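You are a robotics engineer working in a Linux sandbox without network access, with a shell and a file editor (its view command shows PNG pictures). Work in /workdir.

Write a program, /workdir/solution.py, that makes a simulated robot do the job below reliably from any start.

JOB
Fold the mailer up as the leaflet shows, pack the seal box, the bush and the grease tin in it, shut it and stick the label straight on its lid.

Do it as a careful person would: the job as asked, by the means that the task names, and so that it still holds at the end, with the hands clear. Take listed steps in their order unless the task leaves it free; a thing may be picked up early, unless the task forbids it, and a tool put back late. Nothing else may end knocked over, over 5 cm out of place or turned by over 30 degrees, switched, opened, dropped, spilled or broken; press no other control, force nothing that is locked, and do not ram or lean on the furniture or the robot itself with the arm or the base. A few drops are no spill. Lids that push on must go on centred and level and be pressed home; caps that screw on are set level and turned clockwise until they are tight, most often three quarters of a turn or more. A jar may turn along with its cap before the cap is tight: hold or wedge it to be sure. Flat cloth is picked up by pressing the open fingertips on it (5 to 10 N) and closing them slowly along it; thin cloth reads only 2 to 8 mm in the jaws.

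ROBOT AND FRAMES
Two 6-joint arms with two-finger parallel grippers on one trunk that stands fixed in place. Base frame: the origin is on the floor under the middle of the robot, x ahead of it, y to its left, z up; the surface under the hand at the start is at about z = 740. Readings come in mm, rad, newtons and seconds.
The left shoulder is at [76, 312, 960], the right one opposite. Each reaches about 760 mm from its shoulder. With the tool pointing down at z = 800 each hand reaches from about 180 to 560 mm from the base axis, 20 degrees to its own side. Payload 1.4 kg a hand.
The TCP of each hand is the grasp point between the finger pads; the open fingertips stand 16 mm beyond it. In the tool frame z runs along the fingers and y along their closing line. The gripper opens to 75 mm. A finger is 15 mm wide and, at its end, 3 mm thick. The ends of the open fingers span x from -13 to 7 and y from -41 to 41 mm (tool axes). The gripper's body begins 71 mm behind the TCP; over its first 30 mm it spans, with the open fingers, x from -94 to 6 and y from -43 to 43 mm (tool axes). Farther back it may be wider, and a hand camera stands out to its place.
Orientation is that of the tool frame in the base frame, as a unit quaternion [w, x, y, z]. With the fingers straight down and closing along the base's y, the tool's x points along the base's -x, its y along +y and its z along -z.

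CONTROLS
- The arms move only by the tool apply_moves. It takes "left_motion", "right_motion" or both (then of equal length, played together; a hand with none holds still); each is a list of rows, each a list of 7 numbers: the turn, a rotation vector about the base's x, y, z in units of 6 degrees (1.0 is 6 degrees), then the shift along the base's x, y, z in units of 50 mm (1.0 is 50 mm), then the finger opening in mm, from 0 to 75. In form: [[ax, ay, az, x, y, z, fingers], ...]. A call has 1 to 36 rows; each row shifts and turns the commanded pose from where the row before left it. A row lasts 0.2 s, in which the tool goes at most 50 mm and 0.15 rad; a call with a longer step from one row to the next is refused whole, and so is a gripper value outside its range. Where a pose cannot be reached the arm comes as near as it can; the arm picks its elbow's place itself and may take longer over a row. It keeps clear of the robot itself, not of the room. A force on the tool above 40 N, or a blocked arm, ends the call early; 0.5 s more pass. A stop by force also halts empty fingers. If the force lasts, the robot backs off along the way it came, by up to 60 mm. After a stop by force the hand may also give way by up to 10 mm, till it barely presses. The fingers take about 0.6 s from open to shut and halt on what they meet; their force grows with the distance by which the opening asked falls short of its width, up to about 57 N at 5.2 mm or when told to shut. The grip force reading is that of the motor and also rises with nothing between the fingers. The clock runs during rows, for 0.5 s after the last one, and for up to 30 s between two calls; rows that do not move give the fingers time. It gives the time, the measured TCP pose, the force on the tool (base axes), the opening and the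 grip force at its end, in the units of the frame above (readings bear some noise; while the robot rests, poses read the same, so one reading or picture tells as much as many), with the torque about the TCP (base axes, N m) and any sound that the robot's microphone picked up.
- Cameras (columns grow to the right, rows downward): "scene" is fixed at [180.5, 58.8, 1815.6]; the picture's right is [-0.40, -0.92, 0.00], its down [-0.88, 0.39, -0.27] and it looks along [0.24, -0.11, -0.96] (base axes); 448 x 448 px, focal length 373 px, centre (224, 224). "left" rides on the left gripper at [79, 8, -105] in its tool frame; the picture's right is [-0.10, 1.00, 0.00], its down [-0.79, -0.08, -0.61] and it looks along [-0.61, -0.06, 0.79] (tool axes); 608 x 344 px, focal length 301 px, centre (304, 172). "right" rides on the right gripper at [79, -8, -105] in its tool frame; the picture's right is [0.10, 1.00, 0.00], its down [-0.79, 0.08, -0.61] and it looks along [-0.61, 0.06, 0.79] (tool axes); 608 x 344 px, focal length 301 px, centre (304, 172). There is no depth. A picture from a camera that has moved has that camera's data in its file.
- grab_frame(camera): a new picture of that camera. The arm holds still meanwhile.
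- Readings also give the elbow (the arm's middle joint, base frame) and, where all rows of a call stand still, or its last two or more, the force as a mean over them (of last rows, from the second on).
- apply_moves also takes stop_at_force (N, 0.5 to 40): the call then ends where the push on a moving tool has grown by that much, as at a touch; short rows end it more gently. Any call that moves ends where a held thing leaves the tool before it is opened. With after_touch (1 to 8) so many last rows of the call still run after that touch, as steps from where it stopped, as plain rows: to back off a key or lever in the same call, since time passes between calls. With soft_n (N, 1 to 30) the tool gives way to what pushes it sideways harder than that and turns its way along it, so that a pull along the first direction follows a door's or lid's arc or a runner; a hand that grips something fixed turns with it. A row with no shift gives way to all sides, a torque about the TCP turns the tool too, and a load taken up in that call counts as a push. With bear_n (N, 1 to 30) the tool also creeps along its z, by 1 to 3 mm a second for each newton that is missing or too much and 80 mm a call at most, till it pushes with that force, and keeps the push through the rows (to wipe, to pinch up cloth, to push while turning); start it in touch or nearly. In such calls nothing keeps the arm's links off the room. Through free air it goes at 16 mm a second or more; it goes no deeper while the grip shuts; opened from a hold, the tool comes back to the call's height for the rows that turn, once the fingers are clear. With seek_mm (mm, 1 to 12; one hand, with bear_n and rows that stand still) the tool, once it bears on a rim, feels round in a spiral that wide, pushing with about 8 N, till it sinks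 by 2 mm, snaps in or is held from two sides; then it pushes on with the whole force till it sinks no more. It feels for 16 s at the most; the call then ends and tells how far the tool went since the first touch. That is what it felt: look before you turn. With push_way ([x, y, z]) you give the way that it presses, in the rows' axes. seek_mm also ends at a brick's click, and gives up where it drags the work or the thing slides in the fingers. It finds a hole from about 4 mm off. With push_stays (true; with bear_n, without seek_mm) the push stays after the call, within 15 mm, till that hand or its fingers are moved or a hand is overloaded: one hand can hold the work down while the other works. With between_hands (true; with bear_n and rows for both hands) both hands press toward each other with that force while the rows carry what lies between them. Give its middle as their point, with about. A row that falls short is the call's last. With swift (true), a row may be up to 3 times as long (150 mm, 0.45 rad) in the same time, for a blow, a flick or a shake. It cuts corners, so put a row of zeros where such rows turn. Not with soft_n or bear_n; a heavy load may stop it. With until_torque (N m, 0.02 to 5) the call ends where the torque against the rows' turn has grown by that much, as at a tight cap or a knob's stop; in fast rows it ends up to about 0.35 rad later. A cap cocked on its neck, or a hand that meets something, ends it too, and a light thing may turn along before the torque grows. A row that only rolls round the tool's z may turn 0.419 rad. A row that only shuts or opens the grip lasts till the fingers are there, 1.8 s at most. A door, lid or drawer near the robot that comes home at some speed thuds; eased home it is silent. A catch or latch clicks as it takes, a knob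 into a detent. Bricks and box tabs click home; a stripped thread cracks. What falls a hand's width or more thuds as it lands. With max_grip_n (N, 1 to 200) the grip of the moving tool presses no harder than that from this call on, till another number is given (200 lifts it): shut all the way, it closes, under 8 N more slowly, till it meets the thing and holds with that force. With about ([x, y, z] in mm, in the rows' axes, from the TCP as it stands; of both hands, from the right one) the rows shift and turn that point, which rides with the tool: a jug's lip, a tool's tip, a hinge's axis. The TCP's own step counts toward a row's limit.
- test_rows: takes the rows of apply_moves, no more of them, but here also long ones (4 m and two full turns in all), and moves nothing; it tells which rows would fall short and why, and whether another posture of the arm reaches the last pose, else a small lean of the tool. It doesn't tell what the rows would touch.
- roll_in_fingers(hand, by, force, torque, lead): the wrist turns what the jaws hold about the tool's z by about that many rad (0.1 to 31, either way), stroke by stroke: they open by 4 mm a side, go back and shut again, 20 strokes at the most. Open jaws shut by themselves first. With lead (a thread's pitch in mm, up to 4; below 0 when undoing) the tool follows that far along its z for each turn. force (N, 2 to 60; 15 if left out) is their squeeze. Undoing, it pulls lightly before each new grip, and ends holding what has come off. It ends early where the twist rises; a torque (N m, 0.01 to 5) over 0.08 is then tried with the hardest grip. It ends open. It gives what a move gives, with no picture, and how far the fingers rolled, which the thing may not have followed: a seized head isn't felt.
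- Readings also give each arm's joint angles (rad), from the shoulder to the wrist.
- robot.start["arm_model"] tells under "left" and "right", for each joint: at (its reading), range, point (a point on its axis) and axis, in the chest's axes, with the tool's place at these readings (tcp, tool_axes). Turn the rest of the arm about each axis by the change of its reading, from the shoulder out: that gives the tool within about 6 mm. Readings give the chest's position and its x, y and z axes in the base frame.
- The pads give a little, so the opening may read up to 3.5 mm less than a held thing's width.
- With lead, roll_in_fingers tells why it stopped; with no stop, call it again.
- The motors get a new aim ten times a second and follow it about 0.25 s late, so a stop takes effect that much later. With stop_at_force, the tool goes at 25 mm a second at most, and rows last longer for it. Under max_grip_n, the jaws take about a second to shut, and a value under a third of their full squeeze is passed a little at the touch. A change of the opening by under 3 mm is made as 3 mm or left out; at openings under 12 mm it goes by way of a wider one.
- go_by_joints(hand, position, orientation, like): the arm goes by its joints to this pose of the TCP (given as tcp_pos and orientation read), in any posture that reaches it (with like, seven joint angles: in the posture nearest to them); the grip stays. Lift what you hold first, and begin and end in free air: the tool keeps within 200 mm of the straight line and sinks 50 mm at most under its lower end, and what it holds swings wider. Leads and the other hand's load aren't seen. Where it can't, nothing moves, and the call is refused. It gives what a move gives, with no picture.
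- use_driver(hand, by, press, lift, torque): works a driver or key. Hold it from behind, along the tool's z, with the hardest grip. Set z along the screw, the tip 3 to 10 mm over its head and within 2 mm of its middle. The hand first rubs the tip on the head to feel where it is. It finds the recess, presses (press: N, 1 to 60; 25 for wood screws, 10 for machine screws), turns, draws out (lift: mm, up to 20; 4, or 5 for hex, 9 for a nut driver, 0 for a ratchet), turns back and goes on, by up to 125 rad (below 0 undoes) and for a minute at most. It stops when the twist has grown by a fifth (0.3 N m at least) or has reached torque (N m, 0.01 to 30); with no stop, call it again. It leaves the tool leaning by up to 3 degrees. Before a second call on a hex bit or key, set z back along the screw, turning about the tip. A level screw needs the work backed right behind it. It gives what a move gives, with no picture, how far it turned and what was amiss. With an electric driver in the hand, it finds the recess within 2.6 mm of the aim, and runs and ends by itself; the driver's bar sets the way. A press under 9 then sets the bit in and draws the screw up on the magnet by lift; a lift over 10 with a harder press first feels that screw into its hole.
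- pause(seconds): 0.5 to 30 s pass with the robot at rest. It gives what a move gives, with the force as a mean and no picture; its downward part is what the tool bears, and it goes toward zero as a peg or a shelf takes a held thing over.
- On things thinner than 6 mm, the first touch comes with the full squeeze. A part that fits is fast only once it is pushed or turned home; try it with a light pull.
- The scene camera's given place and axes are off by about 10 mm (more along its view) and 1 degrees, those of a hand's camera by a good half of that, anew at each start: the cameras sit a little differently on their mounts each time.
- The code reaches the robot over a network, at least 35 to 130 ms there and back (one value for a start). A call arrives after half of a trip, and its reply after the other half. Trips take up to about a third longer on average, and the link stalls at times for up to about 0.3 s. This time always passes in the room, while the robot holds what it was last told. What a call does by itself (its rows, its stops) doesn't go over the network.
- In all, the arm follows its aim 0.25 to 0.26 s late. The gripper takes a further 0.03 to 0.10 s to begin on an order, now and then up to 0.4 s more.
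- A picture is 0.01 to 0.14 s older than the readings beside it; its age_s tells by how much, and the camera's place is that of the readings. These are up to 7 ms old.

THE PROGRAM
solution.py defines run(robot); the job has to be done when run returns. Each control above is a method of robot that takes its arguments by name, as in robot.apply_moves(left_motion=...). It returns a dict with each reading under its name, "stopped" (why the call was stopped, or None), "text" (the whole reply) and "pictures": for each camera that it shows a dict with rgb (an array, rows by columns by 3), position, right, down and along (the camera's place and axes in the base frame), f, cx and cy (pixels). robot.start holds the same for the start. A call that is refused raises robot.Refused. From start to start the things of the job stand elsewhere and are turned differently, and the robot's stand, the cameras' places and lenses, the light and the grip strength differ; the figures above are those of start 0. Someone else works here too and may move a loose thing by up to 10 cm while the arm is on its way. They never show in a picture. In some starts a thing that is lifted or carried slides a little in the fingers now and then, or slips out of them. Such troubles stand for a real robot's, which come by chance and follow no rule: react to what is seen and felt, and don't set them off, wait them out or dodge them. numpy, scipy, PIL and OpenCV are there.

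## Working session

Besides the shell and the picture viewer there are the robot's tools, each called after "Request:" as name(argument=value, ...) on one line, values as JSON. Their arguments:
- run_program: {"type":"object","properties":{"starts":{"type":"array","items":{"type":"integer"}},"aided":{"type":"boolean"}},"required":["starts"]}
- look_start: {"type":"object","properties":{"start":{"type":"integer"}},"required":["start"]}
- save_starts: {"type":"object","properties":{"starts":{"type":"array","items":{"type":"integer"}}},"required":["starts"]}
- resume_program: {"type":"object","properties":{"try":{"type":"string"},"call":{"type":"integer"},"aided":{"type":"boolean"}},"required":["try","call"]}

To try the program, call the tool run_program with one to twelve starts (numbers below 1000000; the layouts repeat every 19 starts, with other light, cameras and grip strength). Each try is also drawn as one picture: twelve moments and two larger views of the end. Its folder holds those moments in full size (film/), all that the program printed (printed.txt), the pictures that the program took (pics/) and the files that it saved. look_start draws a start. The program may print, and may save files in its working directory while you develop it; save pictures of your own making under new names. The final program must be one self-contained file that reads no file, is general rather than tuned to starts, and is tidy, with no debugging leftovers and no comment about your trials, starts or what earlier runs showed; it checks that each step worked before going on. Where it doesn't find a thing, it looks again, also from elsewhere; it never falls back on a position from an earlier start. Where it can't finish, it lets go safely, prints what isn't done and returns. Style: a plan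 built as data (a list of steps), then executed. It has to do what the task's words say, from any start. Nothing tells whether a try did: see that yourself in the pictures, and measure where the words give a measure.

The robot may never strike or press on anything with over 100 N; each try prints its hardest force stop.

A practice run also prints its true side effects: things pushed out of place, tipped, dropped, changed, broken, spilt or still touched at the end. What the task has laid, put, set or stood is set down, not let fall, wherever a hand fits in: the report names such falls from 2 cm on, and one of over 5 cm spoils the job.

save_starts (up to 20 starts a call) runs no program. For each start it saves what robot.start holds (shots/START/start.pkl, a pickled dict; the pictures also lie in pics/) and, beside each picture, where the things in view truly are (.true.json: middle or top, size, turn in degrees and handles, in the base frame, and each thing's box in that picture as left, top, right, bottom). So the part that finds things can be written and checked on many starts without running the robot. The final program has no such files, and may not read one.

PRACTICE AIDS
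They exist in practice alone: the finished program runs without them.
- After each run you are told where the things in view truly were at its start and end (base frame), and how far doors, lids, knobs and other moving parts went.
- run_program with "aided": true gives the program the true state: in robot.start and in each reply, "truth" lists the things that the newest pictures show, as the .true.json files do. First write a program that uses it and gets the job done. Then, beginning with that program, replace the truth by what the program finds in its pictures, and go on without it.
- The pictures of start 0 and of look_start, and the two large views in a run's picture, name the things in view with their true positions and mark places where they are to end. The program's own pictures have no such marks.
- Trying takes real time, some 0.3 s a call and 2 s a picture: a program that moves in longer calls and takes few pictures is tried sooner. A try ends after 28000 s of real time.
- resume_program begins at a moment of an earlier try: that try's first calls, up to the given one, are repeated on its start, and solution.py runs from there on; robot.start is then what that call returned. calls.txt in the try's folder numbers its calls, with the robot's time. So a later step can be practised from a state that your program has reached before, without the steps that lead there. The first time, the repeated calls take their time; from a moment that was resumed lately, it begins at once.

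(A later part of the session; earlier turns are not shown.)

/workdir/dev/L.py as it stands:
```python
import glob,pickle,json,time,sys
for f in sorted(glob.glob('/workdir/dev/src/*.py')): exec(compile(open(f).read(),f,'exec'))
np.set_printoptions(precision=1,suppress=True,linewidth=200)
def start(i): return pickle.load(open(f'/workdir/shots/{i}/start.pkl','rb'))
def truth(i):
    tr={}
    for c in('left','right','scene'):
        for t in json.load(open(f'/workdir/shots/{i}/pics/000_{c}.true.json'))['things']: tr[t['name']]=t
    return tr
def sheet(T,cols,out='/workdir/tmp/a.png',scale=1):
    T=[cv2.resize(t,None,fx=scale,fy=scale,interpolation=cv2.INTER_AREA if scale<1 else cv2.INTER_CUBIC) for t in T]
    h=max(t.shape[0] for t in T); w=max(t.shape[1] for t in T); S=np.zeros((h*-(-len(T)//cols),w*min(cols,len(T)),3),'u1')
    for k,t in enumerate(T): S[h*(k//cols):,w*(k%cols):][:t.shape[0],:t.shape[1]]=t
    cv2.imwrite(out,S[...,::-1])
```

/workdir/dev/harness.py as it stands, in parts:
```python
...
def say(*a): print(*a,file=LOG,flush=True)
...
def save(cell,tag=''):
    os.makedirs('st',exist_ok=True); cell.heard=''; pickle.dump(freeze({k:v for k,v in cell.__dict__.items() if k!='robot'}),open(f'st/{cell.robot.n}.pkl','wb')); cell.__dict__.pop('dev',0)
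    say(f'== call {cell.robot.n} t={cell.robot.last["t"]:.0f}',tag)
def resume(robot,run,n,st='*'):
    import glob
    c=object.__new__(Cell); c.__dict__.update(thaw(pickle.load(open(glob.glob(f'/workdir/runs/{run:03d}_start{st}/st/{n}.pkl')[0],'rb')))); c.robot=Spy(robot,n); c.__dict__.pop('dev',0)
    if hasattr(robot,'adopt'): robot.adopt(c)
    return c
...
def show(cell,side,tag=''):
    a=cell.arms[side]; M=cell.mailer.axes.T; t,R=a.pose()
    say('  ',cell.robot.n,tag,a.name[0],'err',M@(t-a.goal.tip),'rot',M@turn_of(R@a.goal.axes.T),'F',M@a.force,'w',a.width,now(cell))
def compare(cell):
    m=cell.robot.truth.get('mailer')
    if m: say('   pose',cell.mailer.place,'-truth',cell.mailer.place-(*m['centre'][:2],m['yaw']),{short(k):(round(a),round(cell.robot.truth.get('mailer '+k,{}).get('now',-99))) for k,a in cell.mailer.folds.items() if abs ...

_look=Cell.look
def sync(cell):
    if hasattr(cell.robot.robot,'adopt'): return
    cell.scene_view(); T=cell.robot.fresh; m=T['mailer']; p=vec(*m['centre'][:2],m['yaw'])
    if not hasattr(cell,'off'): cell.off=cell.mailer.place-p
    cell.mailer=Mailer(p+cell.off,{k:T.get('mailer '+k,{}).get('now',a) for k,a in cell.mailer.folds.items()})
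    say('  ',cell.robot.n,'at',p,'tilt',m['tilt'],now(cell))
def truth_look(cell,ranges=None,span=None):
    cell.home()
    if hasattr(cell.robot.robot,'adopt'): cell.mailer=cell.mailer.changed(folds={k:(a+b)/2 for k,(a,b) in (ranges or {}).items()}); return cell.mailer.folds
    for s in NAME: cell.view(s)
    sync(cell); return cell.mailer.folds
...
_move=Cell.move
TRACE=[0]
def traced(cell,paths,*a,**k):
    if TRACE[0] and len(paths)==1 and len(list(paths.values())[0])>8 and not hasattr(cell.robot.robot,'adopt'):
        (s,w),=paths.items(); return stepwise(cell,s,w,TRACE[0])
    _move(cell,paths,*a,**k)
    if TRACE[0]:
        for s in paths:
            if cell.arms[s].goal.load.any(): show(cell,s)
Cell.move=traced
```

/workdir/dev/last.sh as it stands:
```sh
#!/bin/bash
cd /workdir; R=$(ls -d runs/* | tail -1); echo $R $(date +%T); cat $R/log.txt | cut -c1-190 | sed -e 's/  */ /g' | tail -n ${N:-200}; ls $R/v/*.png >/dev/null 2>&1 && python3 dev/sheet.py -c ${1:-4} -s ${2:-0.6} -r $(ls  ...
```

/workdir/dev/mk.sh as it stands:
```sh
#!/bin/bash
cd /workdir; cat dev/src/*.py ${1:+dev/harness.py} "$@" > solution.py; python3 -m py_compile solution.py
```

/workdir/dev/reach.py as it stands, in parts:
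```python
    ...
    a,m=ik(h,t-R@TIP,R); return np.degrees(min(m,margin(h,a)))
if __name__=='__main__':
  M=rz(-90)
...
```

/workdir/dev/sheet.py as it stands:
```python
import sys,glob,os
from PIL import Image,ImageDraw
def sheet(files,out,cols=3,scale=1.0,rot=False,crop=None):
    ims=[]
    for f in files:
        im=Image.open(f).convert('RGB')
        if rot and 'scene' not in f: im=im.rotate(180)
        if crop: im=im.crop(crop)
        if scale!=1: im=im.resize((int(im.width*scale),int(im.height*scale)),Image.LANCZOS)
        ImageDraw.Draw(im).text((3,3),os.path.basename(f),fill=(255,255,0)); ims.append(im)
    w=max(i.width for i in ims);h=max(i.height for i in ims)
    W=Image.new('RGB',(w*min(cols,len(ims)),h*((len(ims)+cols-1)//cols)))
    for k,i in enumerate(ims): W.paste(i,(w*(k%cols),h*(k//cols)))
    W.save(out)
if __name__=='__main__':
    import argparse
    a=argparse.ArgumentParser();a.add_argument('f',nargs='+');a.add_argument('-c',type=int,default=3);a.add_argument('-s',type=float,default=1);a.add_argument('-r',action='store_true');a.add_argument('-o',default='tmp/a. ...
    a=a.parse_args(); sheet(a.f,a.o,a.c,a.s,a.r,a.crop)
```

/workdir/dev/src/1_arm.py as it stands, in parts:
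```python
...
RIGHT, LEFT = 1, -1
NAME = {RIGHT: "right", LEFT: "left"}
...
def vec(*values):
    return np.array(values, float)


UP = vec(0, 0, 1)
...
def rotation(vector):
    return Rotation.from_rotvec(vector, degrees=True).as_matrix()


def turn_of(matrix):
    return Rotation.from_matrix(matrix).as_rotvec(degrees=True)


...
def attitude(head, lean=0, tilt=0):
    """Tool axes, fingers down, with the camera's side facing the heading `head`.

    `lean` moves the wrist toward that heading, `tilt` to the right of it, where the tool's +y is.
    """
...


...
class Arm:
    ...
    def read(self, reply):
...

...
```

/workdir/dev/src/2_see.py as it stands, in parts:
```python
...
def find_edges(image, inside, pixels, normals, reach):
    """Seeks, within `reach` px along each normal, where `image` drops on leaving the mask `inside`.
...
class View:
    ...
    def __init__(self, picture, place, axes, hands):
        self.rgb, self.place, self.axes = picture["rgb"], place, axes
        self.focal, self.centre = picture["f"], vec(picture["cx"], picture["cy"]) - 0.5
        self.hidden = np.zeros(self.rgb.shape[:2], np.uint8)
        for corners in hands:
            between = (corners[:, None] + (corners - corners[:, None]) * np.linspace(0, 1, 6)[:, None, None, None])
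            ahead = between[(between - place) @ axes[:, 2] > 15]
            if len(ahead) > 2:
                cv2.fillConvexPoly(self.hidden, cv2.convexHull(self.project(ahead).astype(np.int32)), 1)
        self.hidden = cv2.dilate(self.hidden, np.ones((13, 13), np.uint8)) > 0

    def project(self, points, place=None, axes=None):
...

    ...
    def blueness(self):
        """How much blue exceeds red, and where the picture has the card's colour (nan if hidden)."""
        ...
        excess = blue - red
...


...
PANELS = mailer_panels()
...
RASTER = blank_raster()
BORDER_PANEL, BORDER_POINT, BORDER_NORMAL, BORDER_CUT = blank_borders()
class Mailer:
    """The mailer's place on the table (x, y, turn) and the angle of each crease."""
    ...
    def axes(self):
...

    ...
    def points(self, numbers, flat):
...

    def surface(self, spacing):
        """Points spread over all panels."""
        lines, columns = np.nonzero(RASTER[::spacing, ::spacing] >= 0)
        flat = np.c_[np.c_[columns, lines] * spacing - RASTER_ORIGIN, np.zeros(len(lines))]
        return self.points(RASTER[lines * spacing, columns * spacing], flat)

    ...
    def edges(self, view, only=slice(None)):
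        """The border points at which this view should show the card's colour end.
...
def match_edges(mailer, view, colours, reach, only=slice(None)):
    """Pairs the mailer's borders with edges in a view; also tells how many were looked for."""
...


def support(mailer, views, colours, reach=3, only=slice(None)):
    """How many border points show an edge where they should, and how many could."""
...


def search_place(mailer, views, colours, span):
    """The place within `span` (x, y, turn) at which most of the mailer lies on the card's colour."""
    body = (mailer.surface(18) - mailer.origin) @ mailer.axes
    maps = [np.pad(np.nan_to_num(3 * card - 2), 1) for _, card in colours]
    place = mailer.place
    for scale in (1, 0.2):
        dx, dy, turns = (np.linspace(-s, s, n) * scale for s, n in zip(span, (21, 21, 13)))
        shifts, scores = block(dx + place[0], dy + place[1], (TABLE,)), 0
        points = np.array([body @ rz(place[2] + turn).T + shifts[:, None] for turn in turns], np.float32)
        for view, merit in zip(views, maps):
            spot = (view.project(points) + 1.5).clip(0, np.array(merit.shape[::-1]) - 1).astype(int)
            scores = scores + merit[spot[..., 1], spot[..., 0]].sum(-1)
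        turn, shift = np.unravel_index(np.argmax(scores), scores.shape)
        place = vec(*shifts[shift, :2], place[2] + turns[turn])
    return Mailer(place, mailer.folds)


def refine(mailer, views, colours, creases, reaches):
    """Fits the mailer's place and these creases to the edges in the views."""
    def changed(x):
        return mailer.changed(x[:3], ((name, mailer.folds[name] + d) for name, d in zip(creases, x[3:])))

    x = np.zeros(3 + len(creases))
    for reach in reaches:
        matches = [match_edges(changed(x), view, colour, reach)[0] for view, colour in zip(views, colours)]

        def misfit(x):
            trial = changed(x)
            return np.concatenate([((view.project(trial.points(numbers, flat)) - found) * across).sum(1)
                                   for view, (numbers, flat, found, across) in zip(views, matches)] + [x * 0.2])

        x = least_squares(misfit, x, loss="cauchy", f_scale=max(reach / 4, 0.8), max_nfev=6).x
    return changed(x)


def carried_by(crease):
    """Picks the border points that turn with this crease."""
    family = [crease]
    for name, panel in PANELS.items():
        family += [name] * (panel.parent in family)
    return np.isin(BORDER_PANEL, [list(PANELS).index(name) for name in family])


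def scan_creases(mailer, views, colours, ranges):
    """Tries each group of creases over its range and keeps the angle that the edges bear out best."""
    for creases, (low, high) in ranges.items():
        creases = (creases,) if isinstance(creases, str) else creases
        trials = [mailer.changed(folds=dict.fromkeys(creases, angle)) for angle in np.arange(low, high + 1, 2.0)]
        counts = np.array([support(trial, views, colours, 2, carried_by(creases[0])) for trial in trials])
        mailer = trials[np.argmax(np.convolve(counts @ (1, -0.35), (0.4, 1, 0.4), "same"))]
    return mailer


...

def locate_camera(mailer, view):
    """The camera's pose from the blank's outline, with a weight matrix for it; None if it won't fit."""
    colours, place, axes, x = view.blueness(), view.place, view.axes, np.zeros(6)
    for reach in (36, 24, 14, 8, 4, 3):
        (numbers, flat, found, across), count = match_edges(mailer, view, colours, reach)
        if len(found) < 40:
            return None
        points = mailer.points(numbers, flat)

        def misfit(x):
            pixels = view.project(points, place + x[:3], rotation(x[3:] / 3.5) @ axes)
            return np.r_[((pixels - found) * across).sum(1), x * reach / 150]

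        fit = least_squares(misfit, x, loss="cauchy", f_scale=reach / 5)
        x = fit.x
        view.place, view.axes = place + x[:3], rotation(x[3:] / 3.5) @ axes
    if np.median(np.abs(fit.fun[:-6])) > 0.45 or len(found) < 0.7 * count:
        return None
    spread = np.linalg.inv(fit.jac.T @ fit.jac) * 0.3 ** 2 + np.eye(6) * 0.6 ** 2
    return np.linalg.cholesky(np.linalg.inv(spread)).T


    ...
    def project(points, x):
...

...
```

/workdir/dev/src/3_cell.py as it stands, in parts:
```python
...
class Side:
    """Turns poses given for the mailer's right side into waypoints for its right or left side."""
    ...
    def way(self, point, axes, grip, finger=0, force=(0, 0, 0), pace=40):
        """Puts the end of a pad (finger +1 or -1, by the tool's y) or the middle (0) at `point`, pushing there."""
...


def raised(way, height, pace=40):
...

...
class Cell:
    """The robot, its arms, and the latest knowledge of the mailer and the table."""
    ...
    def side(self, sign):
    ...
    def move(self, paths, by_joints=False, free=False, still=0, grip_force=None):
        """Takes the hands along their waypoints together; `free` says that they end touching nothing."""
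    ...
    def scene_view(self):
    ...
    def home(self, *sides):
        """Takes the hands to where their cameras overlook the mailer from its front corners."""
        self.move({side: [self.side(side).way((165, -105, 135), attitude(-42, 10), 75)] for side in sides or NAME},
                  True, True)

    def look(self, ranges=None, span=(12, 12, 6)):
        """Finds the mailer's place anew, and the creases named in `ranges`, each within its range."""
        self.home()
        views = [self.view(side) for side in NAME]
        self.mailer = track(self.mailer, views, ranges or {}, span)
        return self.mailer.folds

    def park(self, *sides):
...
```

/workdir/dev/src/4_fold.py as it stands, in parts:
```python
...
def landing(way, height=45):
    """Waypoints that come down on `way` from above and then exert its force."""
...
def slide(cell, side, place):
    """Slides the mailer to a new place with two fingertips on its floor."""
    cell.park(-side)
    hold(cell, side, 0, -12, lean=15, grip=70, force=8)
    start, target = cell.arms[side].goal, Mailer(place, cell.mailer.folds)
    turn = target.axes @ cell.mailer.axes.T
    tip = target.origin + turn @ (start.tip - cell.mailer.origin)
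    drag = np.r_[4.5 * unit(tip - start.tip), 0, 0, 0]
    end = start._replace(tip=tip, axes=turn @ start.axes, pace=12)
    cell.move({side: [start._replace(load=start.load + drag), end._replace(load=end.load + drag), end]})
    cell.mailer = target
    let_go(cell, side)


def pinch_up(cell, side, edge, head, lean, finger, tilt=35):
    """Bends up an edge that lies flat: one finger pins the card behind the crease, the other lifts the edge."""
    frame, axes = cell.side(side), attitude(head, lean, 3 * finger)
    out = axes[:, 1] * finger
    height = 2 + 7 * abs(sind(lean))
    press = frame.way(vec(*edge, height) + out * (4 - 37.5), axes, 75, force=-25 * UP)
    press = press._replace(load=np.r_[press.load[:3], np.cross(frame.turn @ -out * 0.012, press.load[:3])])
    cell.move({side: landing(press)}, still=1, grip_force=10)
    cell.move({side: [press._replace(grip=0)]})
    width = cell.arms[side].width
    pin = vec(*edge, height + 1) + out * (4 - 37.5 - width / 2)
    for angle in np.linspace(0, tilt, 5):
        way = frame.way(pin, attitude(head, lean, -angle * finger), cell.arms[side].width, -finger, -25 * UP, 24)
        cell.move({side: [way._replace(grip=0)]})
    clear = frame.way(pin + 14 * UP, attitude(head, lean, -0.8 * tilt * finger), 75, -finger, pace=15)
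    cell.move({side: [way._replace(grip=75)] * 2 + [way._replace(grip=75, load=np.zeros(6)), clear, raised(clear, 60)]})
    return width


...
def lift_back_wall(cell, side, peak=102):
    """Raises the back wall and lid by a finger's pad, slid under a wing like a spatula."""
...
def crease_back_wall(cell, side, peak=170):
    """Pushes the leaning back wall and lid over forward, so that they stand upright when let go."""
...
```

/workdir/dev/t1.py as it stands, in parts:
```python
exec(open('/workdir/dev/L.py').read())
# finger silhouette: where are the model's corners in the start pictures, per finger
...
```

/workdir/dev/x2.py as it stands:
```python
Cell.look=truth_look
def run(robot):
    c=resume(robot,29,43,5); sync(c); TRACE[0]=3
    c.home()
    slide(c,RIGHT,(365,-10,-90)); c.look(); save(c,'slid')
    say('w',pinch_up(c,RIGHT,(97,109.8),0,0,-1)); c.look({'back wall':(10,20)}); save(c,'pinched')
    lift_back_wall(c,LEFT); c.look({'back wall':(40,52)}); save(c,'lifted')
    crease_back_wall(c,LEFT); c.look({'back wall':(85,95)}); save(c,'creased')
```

Request:
resume_program(try="029_start5", call=43, aided=true)

```text
start 5: the program crashed; ended at 71 s after 0 calls; force stops 0; side effects: none; picture: runs/030_start5/film.png
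truly, at the start (base frame, mm): mailer middle [440.0, -51.0, 741.0], turned -91.0 degrees; seal box middle [476.0, 268.0, 748.0], turned -32.0 degrees; mailer inside top [444.0, -51.0, 743.0], turned -91.0 degrees; bush middle [608.0, 206.0, 749.0], turned 171.0 degrees; grease tin middle [608.0, 294.0, 749.0], turned -75.0 degrees; label middle [626.0, -426.0, 815.0], turned -94.0 degrees; mailer front wall middle [357.0, -50.0, 741.0], turned to 0.0 degrees (shut 90.0, open 0.0); mailer right front ear middle [357.0, -161.0, 741.0], turned to -0.0 degrees (shut 90.0, open 0.0); mailer left front ear middle [359.0, 61.0, 741.0], turned to -0.0 degrees (shut 90.0, open 0.0); mailer right outer wall middle [439.0, -171.0, 741.0], turned to -0.0 degrees (shut 90.0, open 0.0); mailer right wall top middle [438.0, -204.0, 741.0], turned to 0.0 degrees (shut 90.0, open 0.0); mailer left outer wall middle [441.0, 70.0, 741.0], turned to -0.0 degrees (shut 90.0, open 0.0); mailer right inner wall middle [438.0, -236.0, 741.0], turned to 0.0 degrees (shut 90.0, open 0.0); mailer left wall top middle [442.0, 103.0, 741.0], turned to 0.0 degrees (shut 90.0, open 0.0); mailer back wall middle [524.0, -51.0, 741.0], turned to -0.0 degrees (shut 90.0, open 0.0); mailer right back ear middle [521.0, -163.0, 741.0], turned to 0.0 degrees (shut 90.0, open 0.0)
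truly, at the end (base frame, mm): mailer middle [440.0, -51.0, 741.0], turned -91.0 degrees; seal box middle [476.0, 268.0, 748.0], turned -32.0 degrees; mailer inside top [444.0, -51.0, 743.0], turned -91.0 degrees; bush middle [608.0, 206.0, 749.0], turned 171.0 degrees; grease tin middle [608.0, 294.0, 749.0], turned -75.0 degrees; label middle [626.0, -426.0, 815.0], turned -94.0 degrees; mailer right inner wall middle [438.0, -236.0, 741.0], turned to 0.0 degrees (shut 90.0, open 0.0); mailer right wall top middle [438.0, -204.0, 741.0], turned to 0.0 degrees (shut 90.0, open 0.0); mailer right front ear middle [357.0, -161.0, 741.0], turned to -0.0 degrees (shut 90.0, open 0.0); mailer right outer wall middle [439.0, -171.0, 741.0], turned to -0.0 degrees (shut 90.0, open 0.0); mailer left inner wall middle [442.0, 135.0, 741.0], turned to 0.0 degrees (shut 90.0, open 0.0); mailer right back ear middle [521.0, -163.0, 741.0], turned to 0.0 degrees (shut 90.0, open 0.0); mailer left wall top middle [442.0, 103.0, 741.0], turned to 0.0 degrees (shut 90.0, open 0.0); mailer left front ear middle [359.0, 61.0, 741.0], turned to -0.0 degrees (shut 90.0, open 0.0); mailer front wall middle [357.0, -50.0, 741.0], turned to 0.0 degrees (shut 90.0, open 0.0); mailer left outer wall middle [441.0, 70.0, 741.0], turned to -0.0 degrees (shut 90.0, open 0.0)
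truly, parts that move: mailer front wall turns from 90 (shut) to 0 (open) degrees: 0 at the start, 0 to 0 on the way, 0 at the end; mailer right front ear turns from 90 (shut) to 0 (open) degrees: -0 at the start, -0 to -0 on the way, -0 at the end; mailer left front ear turns from 90 (shut) to 0 (open) degrees: -0 at the start, -0 to -0 on the way, -0 at the end; mailer right outer wall turns from 90 (shut) to 0 (open) degrees: -0 at the start, -0 to -0 on the way, -0 at the end; mailer right wall top turns from 90 (shut) to 0 (open) degrees: 0 at the start, 0 to 0 on the way, 0 at the end; mailer left outer wall turns from 90 (shut) to 0 (open) degrees: -0 at the start, -0 to -0 on the way, -0 at the end; mailer right inner wall turns from 90 (shut) to 0 (open) degrees: 0 at the start, 0 to 0 on the way, 0 at the end; mailer left wall top turns from 90 (shut) to 0 (open) degrees: 0 at the start, 0 to 0 on the way, 0 at the end
Traceback (most recent call last):
  File "solution.py", line 945, in run
    c=resume(robot,29,43,5); sync(c); TRACE[0]=3
  File "solution.py", line 908, in resume
    if hasattr(robot,'adopt'): robot.adopt(c)
                               ~~~~~~~~~~~^^^
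TypeError: Robot.__getattr__.<locals>.call() takes 0 positional arguments but 1 was given
```

```bash
cd /workdir; dev/last.sh 3 0.6 12
```

```text
runs/030_start5 22:14:15
```

```bash
cd /workdir; sed -i "s/hasattr(robot,'adopt')/DRY/; s/hasattr(cell.robot.robot,'adopt')/DRY/g" dev/harness.py; sed -i "s/^LOG=/DRY='fake.py' in sys.argv[0]\nLOG=/" dev/harness.py; dev/mk.sh dev/x2.py; python3 dev/fake.py 5 2>&1 | tail -1
```

```text
dry ok
```

Request:
resume_program(try="029_start5", call=43, aided=true)

```text
start 5: the program crashed; ended at 143 s after 38 calls; force stops 0; side effects: pk mailer right inner is still touched; picture: runs/031_start5/film.png
truly, at the start (base frame, mm): mailer middle [440.0, -51.0, 741.0], turned -91.0 degrees; seal box middle [476.0, 268.0, 748.0], turned -32.0 degrees; mailer inside top [444.0, -51.0, 743.0], turned -91.0 degrees; bush middle [608.0, 206.0, 749.0], turned 171.0 degrees; grease tin middle [608.0, 294.0, 749.0], turned -75.0 degrees; label middle [626.0, -426.0, 815.0], turned -94.0 degrees; mailer front wall middle [357.0, -50.0, 741.0], turned to 0.0 degrees (shut 90.0, open 0.0); mailer right front ear middle [357.0, -161.0, 741.0], turned to -0.0 degrees (shut 90.0, open 0.0); mailer left front ear middle [359.0, 61.0, 741.0], turned to -0.0 degrees (shut 90.0, open 0.0); mailer right outer wall middle [439.0, -171.0, 741.0], turned to -0.0 degrees (shut 90.0, open 0.0); mailer right wall top middle [438.0, -204.0, 741.0], turned to 0.0 degrees (shut 90.0, open 0.0); mailer left outer wall middle [441.0, 70.0, 741.0], turned to -0.0 degrees (shut 90.0, open 0.0); mailer right inner wall middle [438.0, -236.0, 741.0], turned to 0.0 degrees (shut 90.0, open 0.0); mailer left wall top middle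 [442.0, 103.0, 741.0], turned to 0.0 degrees (shut 90.0, open 0.0); mailer back wall middle [524.0, -51.0, 741.0], turned to -0.0 degrees (shut 90.0, open 0.0); mailer right back ear middle [521.0, -163.0, 741.0], turned to 0.0 degrees (shut 90.0, open 0.0)
truly, at the end (base frame, mm): mailer middle [388.0, -25.0, 742.0], turned -98.0 degrees; seal box middle [476.0, 268.0, 748.0], turned -32.0 degrees; mailer inside top [392.0, -26.0, 743.0], turned -98.0 degrees; bush middle [608.0, 206.0, 749.0], turned 171.0 degrees; grease tin middle [608.0, 294.0, 749.0], turned -75.0 degrees; label middle [626.0, -426.0, 815.0], turned -94.0 degrees; mailer right inner wall middle [361.0, -209.0, 741.0], turned to 0.1 degrees (shut 90.0, open 0.0); mailer right wall top middle [365.0, -177.0, 741.0], turned to -0.1 degrees (shut 90.0, open 0.0); mailer right outer wall middle [370.0, -145.0, 741.0], turned to -0.0 degrees (shut 90.0, open 0.0); mailer right back ear middle [453.0, -147.0, 742.0], turned to 0.0 degrees (shut 90.0, open 0.0); mailer right front ear middle [290.0, -123.0, 742.0], turned to 0.0 degrees (shut 90.0, open 0.0); mailer left front ear middle [323.0, 97.0, 742.0], turned to 0.0 degrees (shut 90.0, open 0.0); mailer left wall top middle [411.0, 126.0, 742.0], turned to -0.0 degrees (shut 90.0, open 0.0); mailer left inner wall middle [415.0, 158.0, 742.0], turned to -0.0 degrees (shut 90.0, open 0.0); mailer right lid wing middle [537.0, -150.0, 742.0], turned to 0.0 degrees (shut 90.0, open 0.0); mailer left outer wall middle [406.0, 94.0, 742.0], turned to 0.0 degrees (shut 90.0, open 0.0)
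truly, parts that move: mailer front wall turns from 90 (shut) to 0 (open) degrees: 0 at the start, 0 to 0 on the way, 0 at the end; mailer right front ear turns from 90 (shut) to 0 (open) degrees: -0 at the start, -0 to -0 on the way, 0 at the end; mailer left front ear turns from 90 (shut) to 0 (open) degrees: -0 at the start, -0 to -0 on the way, 0 at the end; mailer right outer wall turns from 90 (shut) to 0 (open) degrees: -0 at the start, -0 to -0 on the way, -0 at the end; mailer right wall top turns from 90 (shut) to 0 (open) degrees: 0 at the start, -0.1 to 0 on the way, -0.1 at the end; mailer left outer wall turns from 90 (shut) to 0 (open) degrees: -0 at the start, -0 to -0 on the way, 0 at the end; mailer right inner wall turns from 90 (shut) to 0 (open) degrees: 0 at the start, 0 to 0.1 on the way, 0.1 at the end; mailer left wall top turns from 90 (shut) to 0 (open) degrees: 0 at the start, 0 to 0 on the way, -0 at the end
Traceback (most recent call last):
  File "solution.py", line 951, in run
    crease_back_wall(c,LEFT); c.look({'back wall':(85,95)}); save(c,'creased')
    ~~~~~~~~~~~~~~~~^^^^^^^^
  File "solution.py", line 858, in crease_back_wall
    cell.move({side: [raised(outside._replace(tip=outside.tip + frame.turn @ vec(25, -110, 0)), 80), raised(outside, 20), outside, entry]})
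    ~~~~~~~~~^^^^^^^^^^^^^^^^^^^^^^^^^^^^^^^^^^^^^^^^^^^^^^^^^^^^^^^^^^^^^^^^^^^^^^^^^^^^^^^^^^^^^^^^^^^^^^^^^^^^^^^^^^^^^^^^^^^^^^^^^^^^^^
  File "solution.py", line 939, in traced
    _move(cell,paths,*a,**k)
    ~~~~~^^^^^^^^^^^^^^^^^^^
  File "solution.py", line 620, in move
    raise Trouble(f"the {NAME[side]} hand cannot reach there")
<run_path>.Trouble: the left hand cannot reach there
```

```bash
cd /workdir; dev/last.sh 3 0.6 12
```

```text
runs/031_start5 22:16:33
 44 at [440. -51. -91.] tilt 0 {}
 47 r err [ 1.6 -0.6 -2.6] rot [ 0. -0.3 0.2] F [-1.8 -0.2 10.8] w 69.4 {}
 48 r err [11.2 7.4 -0.4] rot [ 1.5 -2.2 -0.2] F [ 0.7 2.4 11.2] w 68.6 {}
 53 at [394. -30. -93.] tilt 0 {}
== call 53 t=86 slid
 54 r err [ 0.8 -0.7 -9. ] rot [ 0.3 -1.5 0.4] F [-1.1 -5.2 28.4] w 74.5 {}
 55 r err [ 0.9 7.8 -8.8] rot [ 2.4 -1.9 0.9] F [-1.1 0.1 28.2] w 55.4 {}
 56 r err [ 0.8 -1. -10.6] rot [-0. -0.9 0.8] F [-1.8 -0.1 26.6] w 36.7 {}
 57 r err [ 1.2 -1.1 -11. ] rot [ 0.3 -1.1 0.4] F [-3.1 1.3 27.4] w 20.3 {}
 58 r err [ 2.3 -4.3 -12.9] rot [-0.1 -1.4 0.1] F [-3.1 -1.3 27.1] w 0.0 {}
 59 r err [ 2. 3.8 -10.3] rot [ 1.1 -0.3 0. ] F [-2.3 1.3 24.7] w 0.0 {}
 60 r err [ 0.3 3.1 -10.5] rot [0.9 0.5 0.2] F [-2.3 4.3 20.4] w 0.0 {}
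w 55.4
 65 at [387. -26. -98.] tilt 0 {}
== call 65 t=110 pinched
 66 r err [ 4.9 -1.4 -3.8] rot [-0.2 -0.6 0.1] F [ 2.7 -0.8 24.4] w 60.1 {}
 68 l err [ 4.4 -0. 3.1] rot [-0.2 0.4 -0.3] F [ 0.2 -2.9 0. ] w 74.9 {}
 69 l err [ 3.7 -1.8 1.3] rot [-1. -0.5 -0.3] F [-1.5 3.4 0.1] w 74.9 {}
 70 l err [ 3.1 -5.3 -2.9] rot [-1.8 -0.4 -0.4] F [ 0.3 -0.2 0.1] w 74.9 {}
 71 l err [ 2. -7.2 -6. ] rot [-1.9 -0.1 -0.7] F [-0.1 0.2 0. ] w 74.9 {}
 72 l err [ 1. -2.3 0.1] rot [-0. -0. -0.] F [ 0.4 -1. 1.4] w 74.9 {}
 73 l err [ 1.2 -0.6 1.3] rot [0.1 0. 0.1] F [ 0.2 -2. 0.3] w 74.9 {}
 74 l err [1.6 1.6 1.1] rot [ 0.3 -0.1 -0.1] F [ 1. -2.2 0.4] w 74.9 {}
 80 at [388. -25. -98.] tilt 0 {}
== call 80 t=138 lifted
 81 r err [ 3.7 -1.4 -3.2] rot [-0.1 -0.6 0.4] F [ 0.4 -2.2 19.4] w 74.9 {}
```

```bash
cd /workdir; grep -n "K=\|KJ\|def wrench\|def true\|def cmdfor" -A1 dev/rig.py dev/kin.py | cut -c1-220 | head -30; sed -n '/def move/,/^    def [a-z]*(s/p' dev/rig.py | cut -c1-240 | head -50; head -12 runs/025_start5/log.txt | cut -c1-150
```

```text
dev/rig.py:69:    def true(s,p,R):
dev/rig.py-70-        a=ik(s.h,p,R)[0]; p,R=fk(s.h,a+s.delta(a)); return p+R@TIP,R
--
dev/rig.py:79:def wrench(F,at=(0,0,0)): return np.r_[F,np.cross(np.array(at)/1000,F)]
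dev/rig.py-80-def margin(h,a): return min((a-LIM[:,0]).min(),(LIM[:,1]-a).min(),a[2]+1.25)
    def move(s,step=30,rstep=.12,quiet=False,joint=False,kw={},still=0,**paths):
        rows={h:s.rows(h,p,step,rstep,joint) for h,p in paths.items()}; n=max(map(len,rows.values()))+still
        for h in rows: rows[h]+=[[0,0,0,0,0,0,float(s.H[h].grip)]]*(n-len(rows[h]))
        for i in range(0,n,36):
            s.last=s.r.apply_moves(**{h+'_motion':r[i:i+36] for h,r in rows.items()},**kw); s.done()
            ex=[l for l in s.last['text'].split('\n') if not l.startswith(('left_','right_','t:','chest','left joints allow','right joints allow'))]
            if ex or s.last['stopped']: say('!!',s.n,s.last['stopped'],ex)
            if s.last['stopped']: break
            if any('out of reach' in e for e in ex): raise SystemExit
        s.truth=s.last.get('truth')
        if not quiet:
            for h in rows: s.show(h)
            if s.truth: s.angles()
    def show(s,h):
   truth 36 [([-4.0, 7.0, 2.0], -91.0, 0)] {}
40 r t 63.5 goal [-34.  -43.2   2.6] err [10.2 23.8  0.6] rot [ 3.3 -0.7 -1.3] F [ 1.7  5.1 11.6] w 74.5
   truth 40 [([-21.0, -8.0, 2.0], -91.0, 0)] {}
   truth 42 [([-4.0, 7.0, 3.0], -91.0, 0)] {}
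45 r t 77.7 goal [104.   76.1   2. ] err [-0.1 -0.8 -7.3] rot [ 0.3 -1.4  0. ] F [-0.6 -0.8 28.3] w 69.8
   truth 45 [([-3.0, 8.0, 3.0], -91.0, 0)] {}
0 [-0.1, 2.4] 69.8 [-1.9  2.1 28. ] [-114.    -1.4  -12. ]
5 [0.2, 9.2] 69.0 [-1.9  3.  29.1] [-120.9  -11.5  -15. ]
10 [1.6, 15.1] 68.6 [-2.8  3.  29.4] [-131.    -0.6  -38. ]
15 [3.3, 21.2] 68.2 [-2.2  2.8 29.7] [-118.    -1.5   -3. ]
20 [3.8, 27.8] 67.5 [-0.7  0.4 27.4] [-101.1    3.7   -9. ]
25 [4.3, 34.0] 66.7 [-1.8  0.1 27.9] [-85.1   8.9  -5. ]
```

```bash
cd /workdir; sed -n '/def rows/,/return/p' dev/rig.py | cut -c1-240; cat runs/025_start5/log.txt | cut -c1-120 | tail -n +13; cat dev/ops.py | grep -n "def sync"
```

```text
    def rows(s,h,path,step,rstep,joint):
        H=s.H[h]; t,R=H.goal; out=[]; w0=getattr(H,'w',np.zeros(6))
        for w in path:
            w=tuple(w)+(None,)*4
            T=t if w[0] is None else np.array(w[0],float); Q=R if w[1] is None else w[1]
            if w[2] is not None: H.grip=w[2]
            w1=w0 if w[3] is None else np.r_[w[3],np.zeros(6)][:6]
            r=lg(Q@R.T); n=max(1,int(np.ceil(max(np.linalg.norm(T-t)/step,np.linalg.norm(r)/rstep,np.linalg.norm(T-t-(Q-R)@TIP)/45,np.linalg.norm(w1[:3]-w0[:3])/3)-1e-6)))
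            if joint:
                a0,a1=H.joints(t+H.bias,R),H.joints(T+H.bias,Q); F=[fk(h,a0+(a1-a0)*k) for k in np.linspace(0,1,13)]
                n=max(1,int(np.ceil(12*max(max(np.linalg.norm(x[0]-y[0])/step,np.linalg.norm(lg(x[1]@y[1].T))/rstep) for x,y in zip(F,F[1:])))))
            for k in np.arange(1,n+1)/n:
                a=a0+(a1-a0)*k if joint else H.joints(t+(T-t)*k+H.bias,rv(r*k)@R)
                a=a+COMP*(jac(h,a)@(w0+(w1-w0)*k))
                if margin(h,a)<0.02: raise RuntimeError(f'{h} out of reach {T} {np.degrees(a)}')
                p,F=fk(h,a); out.append([*map(float,np.r_[np.degrees(lg(F@H.cmd[1].T))/6,(p-H.cmd[0])/50]),float(H.grip)]); H.cmd=(p,F)
            t,R,w0=T,Q,w1
        H.goal=(t,R); H.w=w0; return out
30 [4.5, 41.3] 65.1 [-1.3 -0.9 30.2] [-81.2  17.   -4. ]
35 [4.7, 47.4] 63.6 [-1.4 -0.7 27.2] [-62.1   6.2  -2. ]
   truth 57 [([-4.0, 7.0, 3.0], -91.0, 0)] {'rbear': 1, 'bwall': 14, 'lid': -1}
2:def sync(b,off=A(3,-2,0)):
```

View /workdir/tmp/a.png

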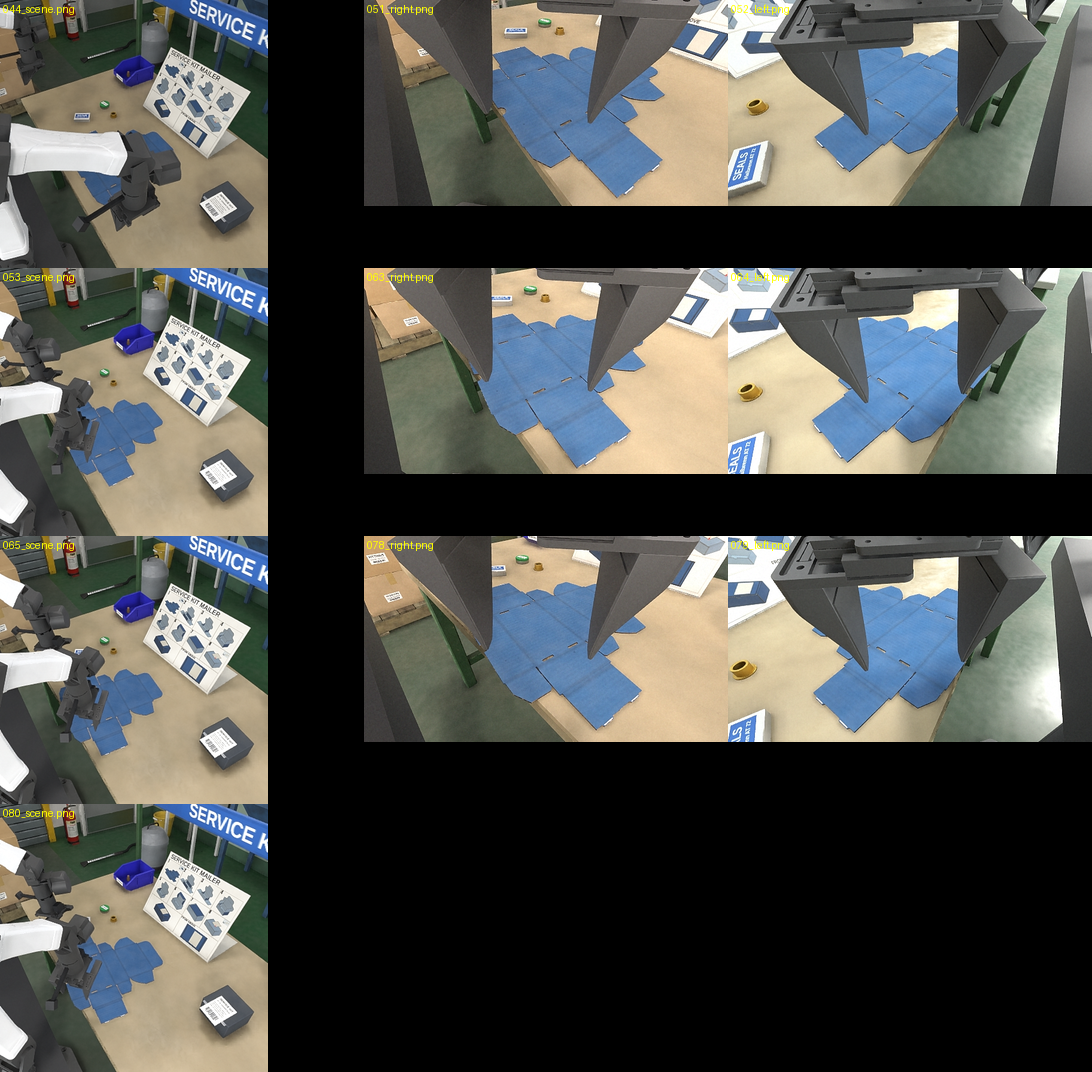

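```bash
cd /workdir; python3 - <<'E'
p='dev/src/2_see.py'; s=open(p).read()
a=s.index('def refine('); b=s.index('def carried_by(')
s=s[:a]+'''def refine(mailer, views, colours, creases, reaches, only=slice(None), give=0.2):
    """Fits the mailer's place, these creases and small errors of the cameras to the edges in the views.

    `give` is the weight, in px per mm, that keeps the place where it was. The views take their new poses.
    """
    count = 3 + len(creases)
    weights = np.r_[np.full(3, give), np.full(len(creases), 0.3), np.tile((1, 1, 1, 4, 4, 4), len(views))]

    def changed(x):
        folds = ((name, mailer.folds[name] + d) for name, d in zip(creases, x[3:]))
        return mailer.changed(x[:3], folds), [(view.read[0] + d[:3], rotation(d[3:]) @ view.read[1])
                                              for view, d in zip(views, x[count:].reshape(-1, 6))]

    x = np.concatenate([np.zeros(count)] + [np.r_[view.place - view.read[0], turn_of(view.axes @ view.read[1].T)]
                                            for view in views])
    fitted = mailer
    for reach in reaches:
        matches = [match_edges(fitted, view, colour, reach, only)[0] for view, colour in zip(views, colours)]
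        scale = max(reach / 4, 0.8)

        def misfit(x):
            trial, poses = changed(x)
            gaps = np.concatenate([((view.project(trial.points(numbers, flat), *pose) - found) * across).sum(1)
                                   for view, pose, (numbers, flat, found, across) in zip(views, poses, matches)])
            return np.r_[np.sign(gaps) * np.sqrt(np.log1p((gaps / scale) ** 2)) * min(scale, 1), x * weights]

        x = least_squares(misfit, x, max_nfev=8).x
        fitted, poses = changed(x)
        for view, pose in zip(views, poses):
            view.place, view.axes = pose
    return fitted


'''+s[b:]
s=s.replace('''        self.rgb, self.place, self.axes = picture["rgb"], place, axes
''','''        self.rgb, self.place, self.axes, self.read = picture["rgb"], place, axes, (place, axes)
''')
s=s.replace('''def carried_by(crease):
    """Picks the border points that turn with this crease."""
    family = [crease]
    for name, panel in PANELS.items():
        family += [name] * (panel.parent in family)
    return np.isin(BORDER_PANEL, [list(PANELS).index(name) for name in family])
''','''def carried_by(*creases):
    """The numbers of the panels that turn with these creases."""
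    family = list(creases)
    for name, panel in PANELS.items():
        family += [name] * (panel.parent in family)
    return [list(PANELS).index(name) for name in family]
''')
a=s.index('def scan_creases('); b=s.index('def locate_camera(')
s=s[:a]+'''def scan_crease(mailer, views, colours, crease, low, high, only):
    """Tries a crease over its range and keeps the angle that the edges bear out best."""
    trials = [mailer.changed(folds={crease: angle}) for angle in np.arange(low, high + 1, 2.0)]
    counts = np.array([support(trial, views, colours, 2, only) for trial in trials])
    return trials[np.argmax(np.convolve(counts @ (1, -0.35), (0.4, 1, 0.4), "same"))]


def track(mailer, views, ranges, span):
    """The mailer as the views show it, and the share of its edges that they bear out."""
    colours = [view.blueness() for view in views]
    mailer = mailer.changed(folds={name: np.clip(mailer.folds[name], *limits) for name, limits in ranges.items()})
    unsure = carried_by(*ranges)
    mailer = search_place(mailer, views, colours, span, unsure)
    mailer = refine(mailer, views, colours, [], (8, 4), ~np.isin(BORDER_PANEL, unsure))
    names = list(ranges)
    for k, name in enumerate(names):
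        later = [other for other in names[k + 1:] if carried_by(other)[0] in carried_by(name)]
        only = np.isin(BORDER_PANEL, carried_by(name)) & ~np.isin(BORDER_PANEL, carried_by(*later))
        mailer = scan_crease(mailer, views, colours, name, *ranges[name], only)
    mailer = refine(mailer, views, colours, list(PANELS)[1:], (6, 4, 3))
    found, sought = support(mailer, views, colours, 2)
    return mailer, found / max(sought, 100)


'''+s[b:]
s=s.replace('''def search_place(mailer, views, colours, span):''','''def search_place(mailer, views, colours, span, without=()):''')
s=s.replace('''(mailer.surface(18) - mailer.origin)''','''(mailer.surface(12, without) - mailer.origin)''')
s=s.replace('''    def surface(self, spacing):
        """Points spread over all panels."""
        lines, columns = np.nonzero(RASTER[::spacing, ::spacing] >= 0)''','''    def surface(self, spacing, without=()):
        """Points spread over the panels."""
        lines, columns = np.nonzero(~np.isin(RASTER[::spacing, ::spacing], (-1, *without)))''')
open(p,'w').write(s)
p='dev/src/3_cell.py'; s=open(p).read()
s=s.replace("way((165, -105, 135), attitude(-42, 10), 75)","way((150, -85, 215), attitude(-35, 20), 75)")
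s=s.replace('''        self.mailer = track(self.mailer, views, ranges or {}, span)
        return self.mailer.folds
''','''        self.mailer, share = track(self.mailer, views, ranges or {}, span)
        return self.mailer.folds

    def aim(self, side, creases=()):
        """Looks from close by. Returns the mailer's side, shifted by what this hand is off by here."""
        view = self.view(side)
        seen = refine(self.mailer, [view], [view.blueness()], creases, (24, 12, 6, 3))
        tip = self.arms[side].pose()[0]
        true_tip = view.place + view.axes @ view.read[1].T @ (tip - view.read[0])
        self.mailer = Mailer(self.mailer.place, seen.folds)
        frame = Side(seen, side)
        frame.origin = frame.origin + tip - true_tip
        return frame
''')
open(p,'w').write(s)
p='dev/src/4_fold.py'; s=open(p).read()
s=s.replace('''    press = frame.way(vec(*edge, height) + out * (4 - 37.5), axes, 75, force=-25 * UP)
''','''    middle = vec(*edge, height) + out * (4.5 - 37.5)
    cell.move({side: [raised(frame.way(middle, axes, 75), 60), raised(frame.way(middle, axes, 75), 14, 20)]}, still=1)
    frame = cell.aim(side)
    press = frame.way(middle, axes, 75, force=-25 * UP)
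''').replace("cell.move({side: landing(press)}, still=1, grip_force=10)","cell.move({side: landing(press)[1:]}, still=1, grip_force=10)").replace("(4 - 37.5 - width / 2)","(4.5 - 37.5 - width / 2)")
open(p,'w').write(s)
p='dev/harness.py'; s=open(p).read()
s=s.replace("            if cell.arms[s].goal.load.any(): show(cell,s)","            if cell.arms[s].goal.load.any():\n                show(cell,s)\n                if SNAP[0]: cell.view(s)")
s=s.replace("TRACE=[0]","TRACE=[0]; SNAP=[0]")
s+='''
_aim=Cell.aim
def loud_aim(cell,side,*a):
    if DRY: return cell.side(side)
    f=_aim(cell,side,*a); say('   aim',NAME[side][0],cell.mailer.axes.T@(f.origin-cell.mailer.origin),turn_of(f.turn@cell.side(side).turn.T)[2].round(1)); return f
Cell.aim=loud_aim
'''
open(p,'w').write(s)
E
cat > dev/tv.py <<'E'
"""tv.py run n1,n2 [ranges] : offline tracker test on recorded views; draws model edges"""
exec(open('/workdir/dev/L.py').read())
def load(run,n):
    d=pickle.load(open(glob.glob(f'/workdir/runs/{run}*/v/{n:03d}.pkl')[0],'rb')); v=object.__new__(View); v.__dict__.update(d['v']); v.__dict__.setdefault('read',(v.place,v.axes)); v.place,v.axes=v.read
    return v,Mailer(*d['m']),d['truth']
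def draw(m,v,k=2):
    im=cv2.resize(v.rgb,None,fx=k,fy=k,interpolation=cv2.INTER_CUBIC); n,f,p,a=m.edges(v); found,drop=find_edges(*v.blueness(),p,a,2)
    for q,d in zip(p,drop):
        if np.isfinite(d): cv2.circle(im,tuple(int(x) for x in (q+.5)*k),1,(0,255,0) if d>.55 else (255,0,0),-1)
    return im[::-1,::-1].copy()
def short(n): return ''.join(w[0] for w in n.split())
def report(m,T):
    t=T.get('mailer'); return (m.place-(*t['centre'][:2],t['yaw']) if t else m.place),{short(k):(round(a),round(T.get('mailer '+k,{}).get('now',-99))) for k,a in m.folds.items() if abs(a)>3 or abs(T.get('mailer '+k,{}).get('now',0))>3}
if __name__=='__main__' and len(sys.argv)>2:
    L=[load(sys.argv[1],int(n)) for n in sys.argv[2].split(',')]; V=[l[0] for l in L]; T={}
    for l in L: T.update(l[2])
    t=time.time(); m,sh=track(L[0][1],V,eval(sys.argv[3]) if len(sys.argv)>3 else {},(30,30,10)); print(*report(m,T),round(sh,2),round(time.time()-t,1),[(v.place-v.read[0],turn_of(v.axes@v.read[1].T)) for v in V]); sheet([draw(m,v) for v in V],1)
E
python3 dev/tv.py 031 51,52; python3 dev/tv.py 031 63,64;  python3 dev/tv.py 031 78,79 "{'back wall':(0,60)}"
```

```text
[-8.4  0.4 -0.2] {} 0.96 1.7 [(array([ 0.,  3., -0.]), array([0.1, 0.1, 0.1])), (array([ 0. , -3. , -0.5]), array([-0.1, -0.1, -0.1]))]
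[-8.1  1.   0.2] {} 0.99 1.5 [(array([-0. ,  3. , -0.1]), array([ 0.1, -0. ,  0.1])), (array([ 0.1, -3. , -0.1]), array([-0.2,  0. , -0. ]))]
[-7.7  0.1 -0.4] {} 0.99 1.1 [(array([ 0.1,  2.5, -0.3]), array([ 0.1, -0. , -0.1])), (array([-0.1, -2.5, -0.1]), array([-0.3,  0.1,  0.2]))]
```

```bash
cd /workdir; python3 - <<'E'
p='dev/src/4_fold.py'; s=open(p).read()
s=s.replace('''    cell.move({side: [start._replace(load=start.load + drag), end._replace(load=end.load + drag), end]})
    cell.mailer = target
''','''    cell.move({side: [start._replace(load=start.load + drag), end._replace(load=end.load + drag)]})
    behind = (tip - cell.arms[side].pose()[0]) * (1, 1, 0)
    cell.move({side: [end._replace(tip=tip + behind, load=end.load + drag), end]})
    cell.mailer = target
''').replace("drag = np.r_[4.5 *","drag = np.r_[5.5 *")
open(p,'w').write(s)
p='dev/harness.py'; s=open(p).read()
s+='''
def both_look(cell,ranges=None,span=(30,30,10)):
    if DRY: return truth_look(cell,ranges)
    f=_look(cell,ranges,span); cell.scene_view(); compare(cell); return f
'''
s=s.replace("    m=cell.robot.truth.get('mailer')\n    if m: say('   pose',cell.mailer.place,'-truth',","    m=cell.robot.truth.get('mailer')\n    if m: say('  ',cell.robot.n,'pose',cell.mailer.place,'-truth',").replace("if abs(a)>2 or abs(cell.robot.truth.get('mailer '+k,{}).get('now',0))>2","if abs(a)>3 or abs(cell.robot.truth.get('mailer '+k,{}).get('now',0))>3")
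s+='''
def guard(f):
    def run(robot):
        try: f(robot)
        except Exception:
            if DRY: raise
            import traceback; say(*traceback.format_exc().split('\\n')[-4:])
    return run
'''
open(p,'w').write(s)
E
cat > dev/x2.py <<'E'
Cell.look=both_look
@guard
def run(robot):
    c=resume(robot,29,43,5); TRACE[0]=3
    c.home()
    slide(c,RIGHT,(375,-10,-90)); c.look(); save(c,'slid'); SNAP[0]=1
    say('w',pinch_up(c,RIGHT,(104,109.5),0,0,-1)); SNAP[0]=0; f=c.look({'back wall':(0,30)}); save(c,'pinched')
    if f['back wall']<8: return
    lift_back_wall(c,LEFT); f=c.look({'back wall':(10,70)}); save(c,'lifted')
    if f['back wall']<35: return
    crease_back_wall(c,LEFT); c.look({'back wall':(40,110)}); save(c,'creased')
E
dev/mk.sh dev/x2.py; python3 dev/fake.py 5 2>&1 | cut -c1-220 | grep -v "err \[" | grep -v ==
```

```text
-- 5
   pinch_up:855/run:1011 {'r table': (-19, '1/17'), 'r finger row': (-2, '11/17')}
w 0.0
   lift_back_wall:877/run:1013 {'l finger llw': (-3, '2/23')}
   crease_back_wall:899/run:1015 {'l finger llw': (-2, '22/22')}
   crease_back_wall:900/run:1015 {'l finger llw': (-8, '3/21')}
dry ok
```

Request:
resume_program(try="029_start5", call=43, aided=true)

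```text
start 5: the program ran to its end; ended at 116 s after 31 calls; force stops 0; side effects: none; picture: runs/032_start5/film.png
truly, at the start (base frame, mm): mailer middle [440.0, -51.0, 741.0], turned -91.0 degrees; seal box middle [476.0, 268.0, 748.0], turned -32.0 degrees; mailer inside top [444.0, -51.0, 743.0], turned -91.0 degrees; bush middle [608.0, 206.0, 749.0], turned 171.0 degrees; grease tin middle [608.0, 294.0, 749.0], turned -75.0 degrees; label middle [626.0, -426.0, 815.0], turned -94.0 degrees; mailer front wall middle [357.0, -50.0, 741.0], turned to 0.0 degrees (shut 90.0, open 0.0); mailer right front ear middle [357.0, -161.0, 741.0], turned to -0.0 degrees (shut 90.0, open 0.0); mailer left front ear middle [359.0, 61.0, 741.0], turned to -0.0 degrees (shut 90.0, open 0.0); mailer right outer wall middle [439.0, -171.0, 741.0], turned to -0.0 degrees (shut 90.0, open 0.0); mailer right wall top middle [438.0, -204.0, 741.0], turned to 0.0 degrees (shut 90.0, open 0.0); mailer left outer wall middle [441.0, 70.0, 741.0], turned to -0.0 degrees (shut 90.0, open 0.0); mailer right inner wall middle [438.0, -236.0, 741.0], turned to 0.0 degrees (shut 90.0, open 0.0); mailer left wall top middle [442.0, 103.0, 741.0], turned to 0.0 degrees (shut 90.0, open 0.0); mailer back wall middle [524.0, -51.0, 741.0], turned to -0.0 degrees (shut 90.0, open 0.0); mailer right back ear middle [521.0, -163.0, 741.0], turned to 0.0 degrees (shut 90.0, open 0.0)
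truly, at the end (base frame, mm): mailer middle [399.0, -28.0, 742.0], turned -93.0 degrees; seal box middle [476.0, 268.0, 748.0], turned -32.0 degrees; mailer inside top [403.0, -28.0, 743.0], turned -93.0 degrees; bush middle [608.0, 206.0, 749.0], turned 171.0 degrees; grease tin middle [608.0, 294.0, 749.0], turned -75.0 degrees; label middle [626.0, -426.0, 815.0], turned -94.0 degrees; mailer left front ear middle [323.0, 87.0, 742.0], turned to 0.1 degrees (shut 90.0, open 0.0); mailer right front ear middle [312.0, -135.0, 742.0], turned to 0.2 degrees (shut 90.0, open 0.0); mailer right wall top middle [392.0, -181.0, 742.0], turned to 0.2 degrees (shut 90.0, open 0.0); mailer left wall top middle [407.0, 125.0, 742.0], turned to 0.0 degrees (shut 90.0, open 0.0); mailer right inner wall middle [391.0, -214.0, 742.0], turned to 0.0 degrees (shut 90.0, open 0.0); mailer left outer wall middle [405.0, 92.0, 742.0], turned to 0.0 degrees (shut 90.0, open 0.0); mailer right outer wall middle [394.0, -149.0, 742.0], turned to -0.0 degrees (shut 90.0, open 0.0); mailer left inner wall middle [408.0, 157.0, 742.0], turned to 0.0 degrees (shut 90.0, open 0.0); mailer front wall middle [316.0, -24.0, 742.0], turned to 0.0 degrees (shut 90.0, open 0.0); mailer right back ear middle [476.0, -143.0, 743.0], turned to 1.8 degrees (shut 90.0, open 0.0)
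truly, parts that move: mailer front wall turns from 90 (shut) to 0 (open) degrees: 0 at the start, 0 to 0 on the way, 0 at the end; mailer right front ear turns from 90 (shut) to 0 (open) degrees: -0 at the start, -0 to 0.2 on the way, 0.2 at the end; mailer left front ear turns from 90 (shut) to 0 (open) degrees: -0 at the start, -0 to 0.1 on the way, 0.1 at the end; mailer right outer wall turns from 90 (shut) to 0 (open) degrees: -0 at the start, -0 to -0 on the way, -0 at the end; mailer right wall top turns from 90 (shut) to 0 (open) degrees: 0 at the start, 0 to 0.2 on the way, 0.2 at the end; mailer left outer wall turns from 90 (shut) to 0 (open) degrees: -0 at the start, -0 to -0 on the way, 0 at the end; mailer right inner wall turns from 90 (shut) to 0 (open) degrees: 0 at the start, 0 to 0 on the way, 0 at the end; mailer left wall top turns from 90 (shut) to 0 (open) degrees: 0 at the start, 0 to 0 on the way, 0 at the end
```

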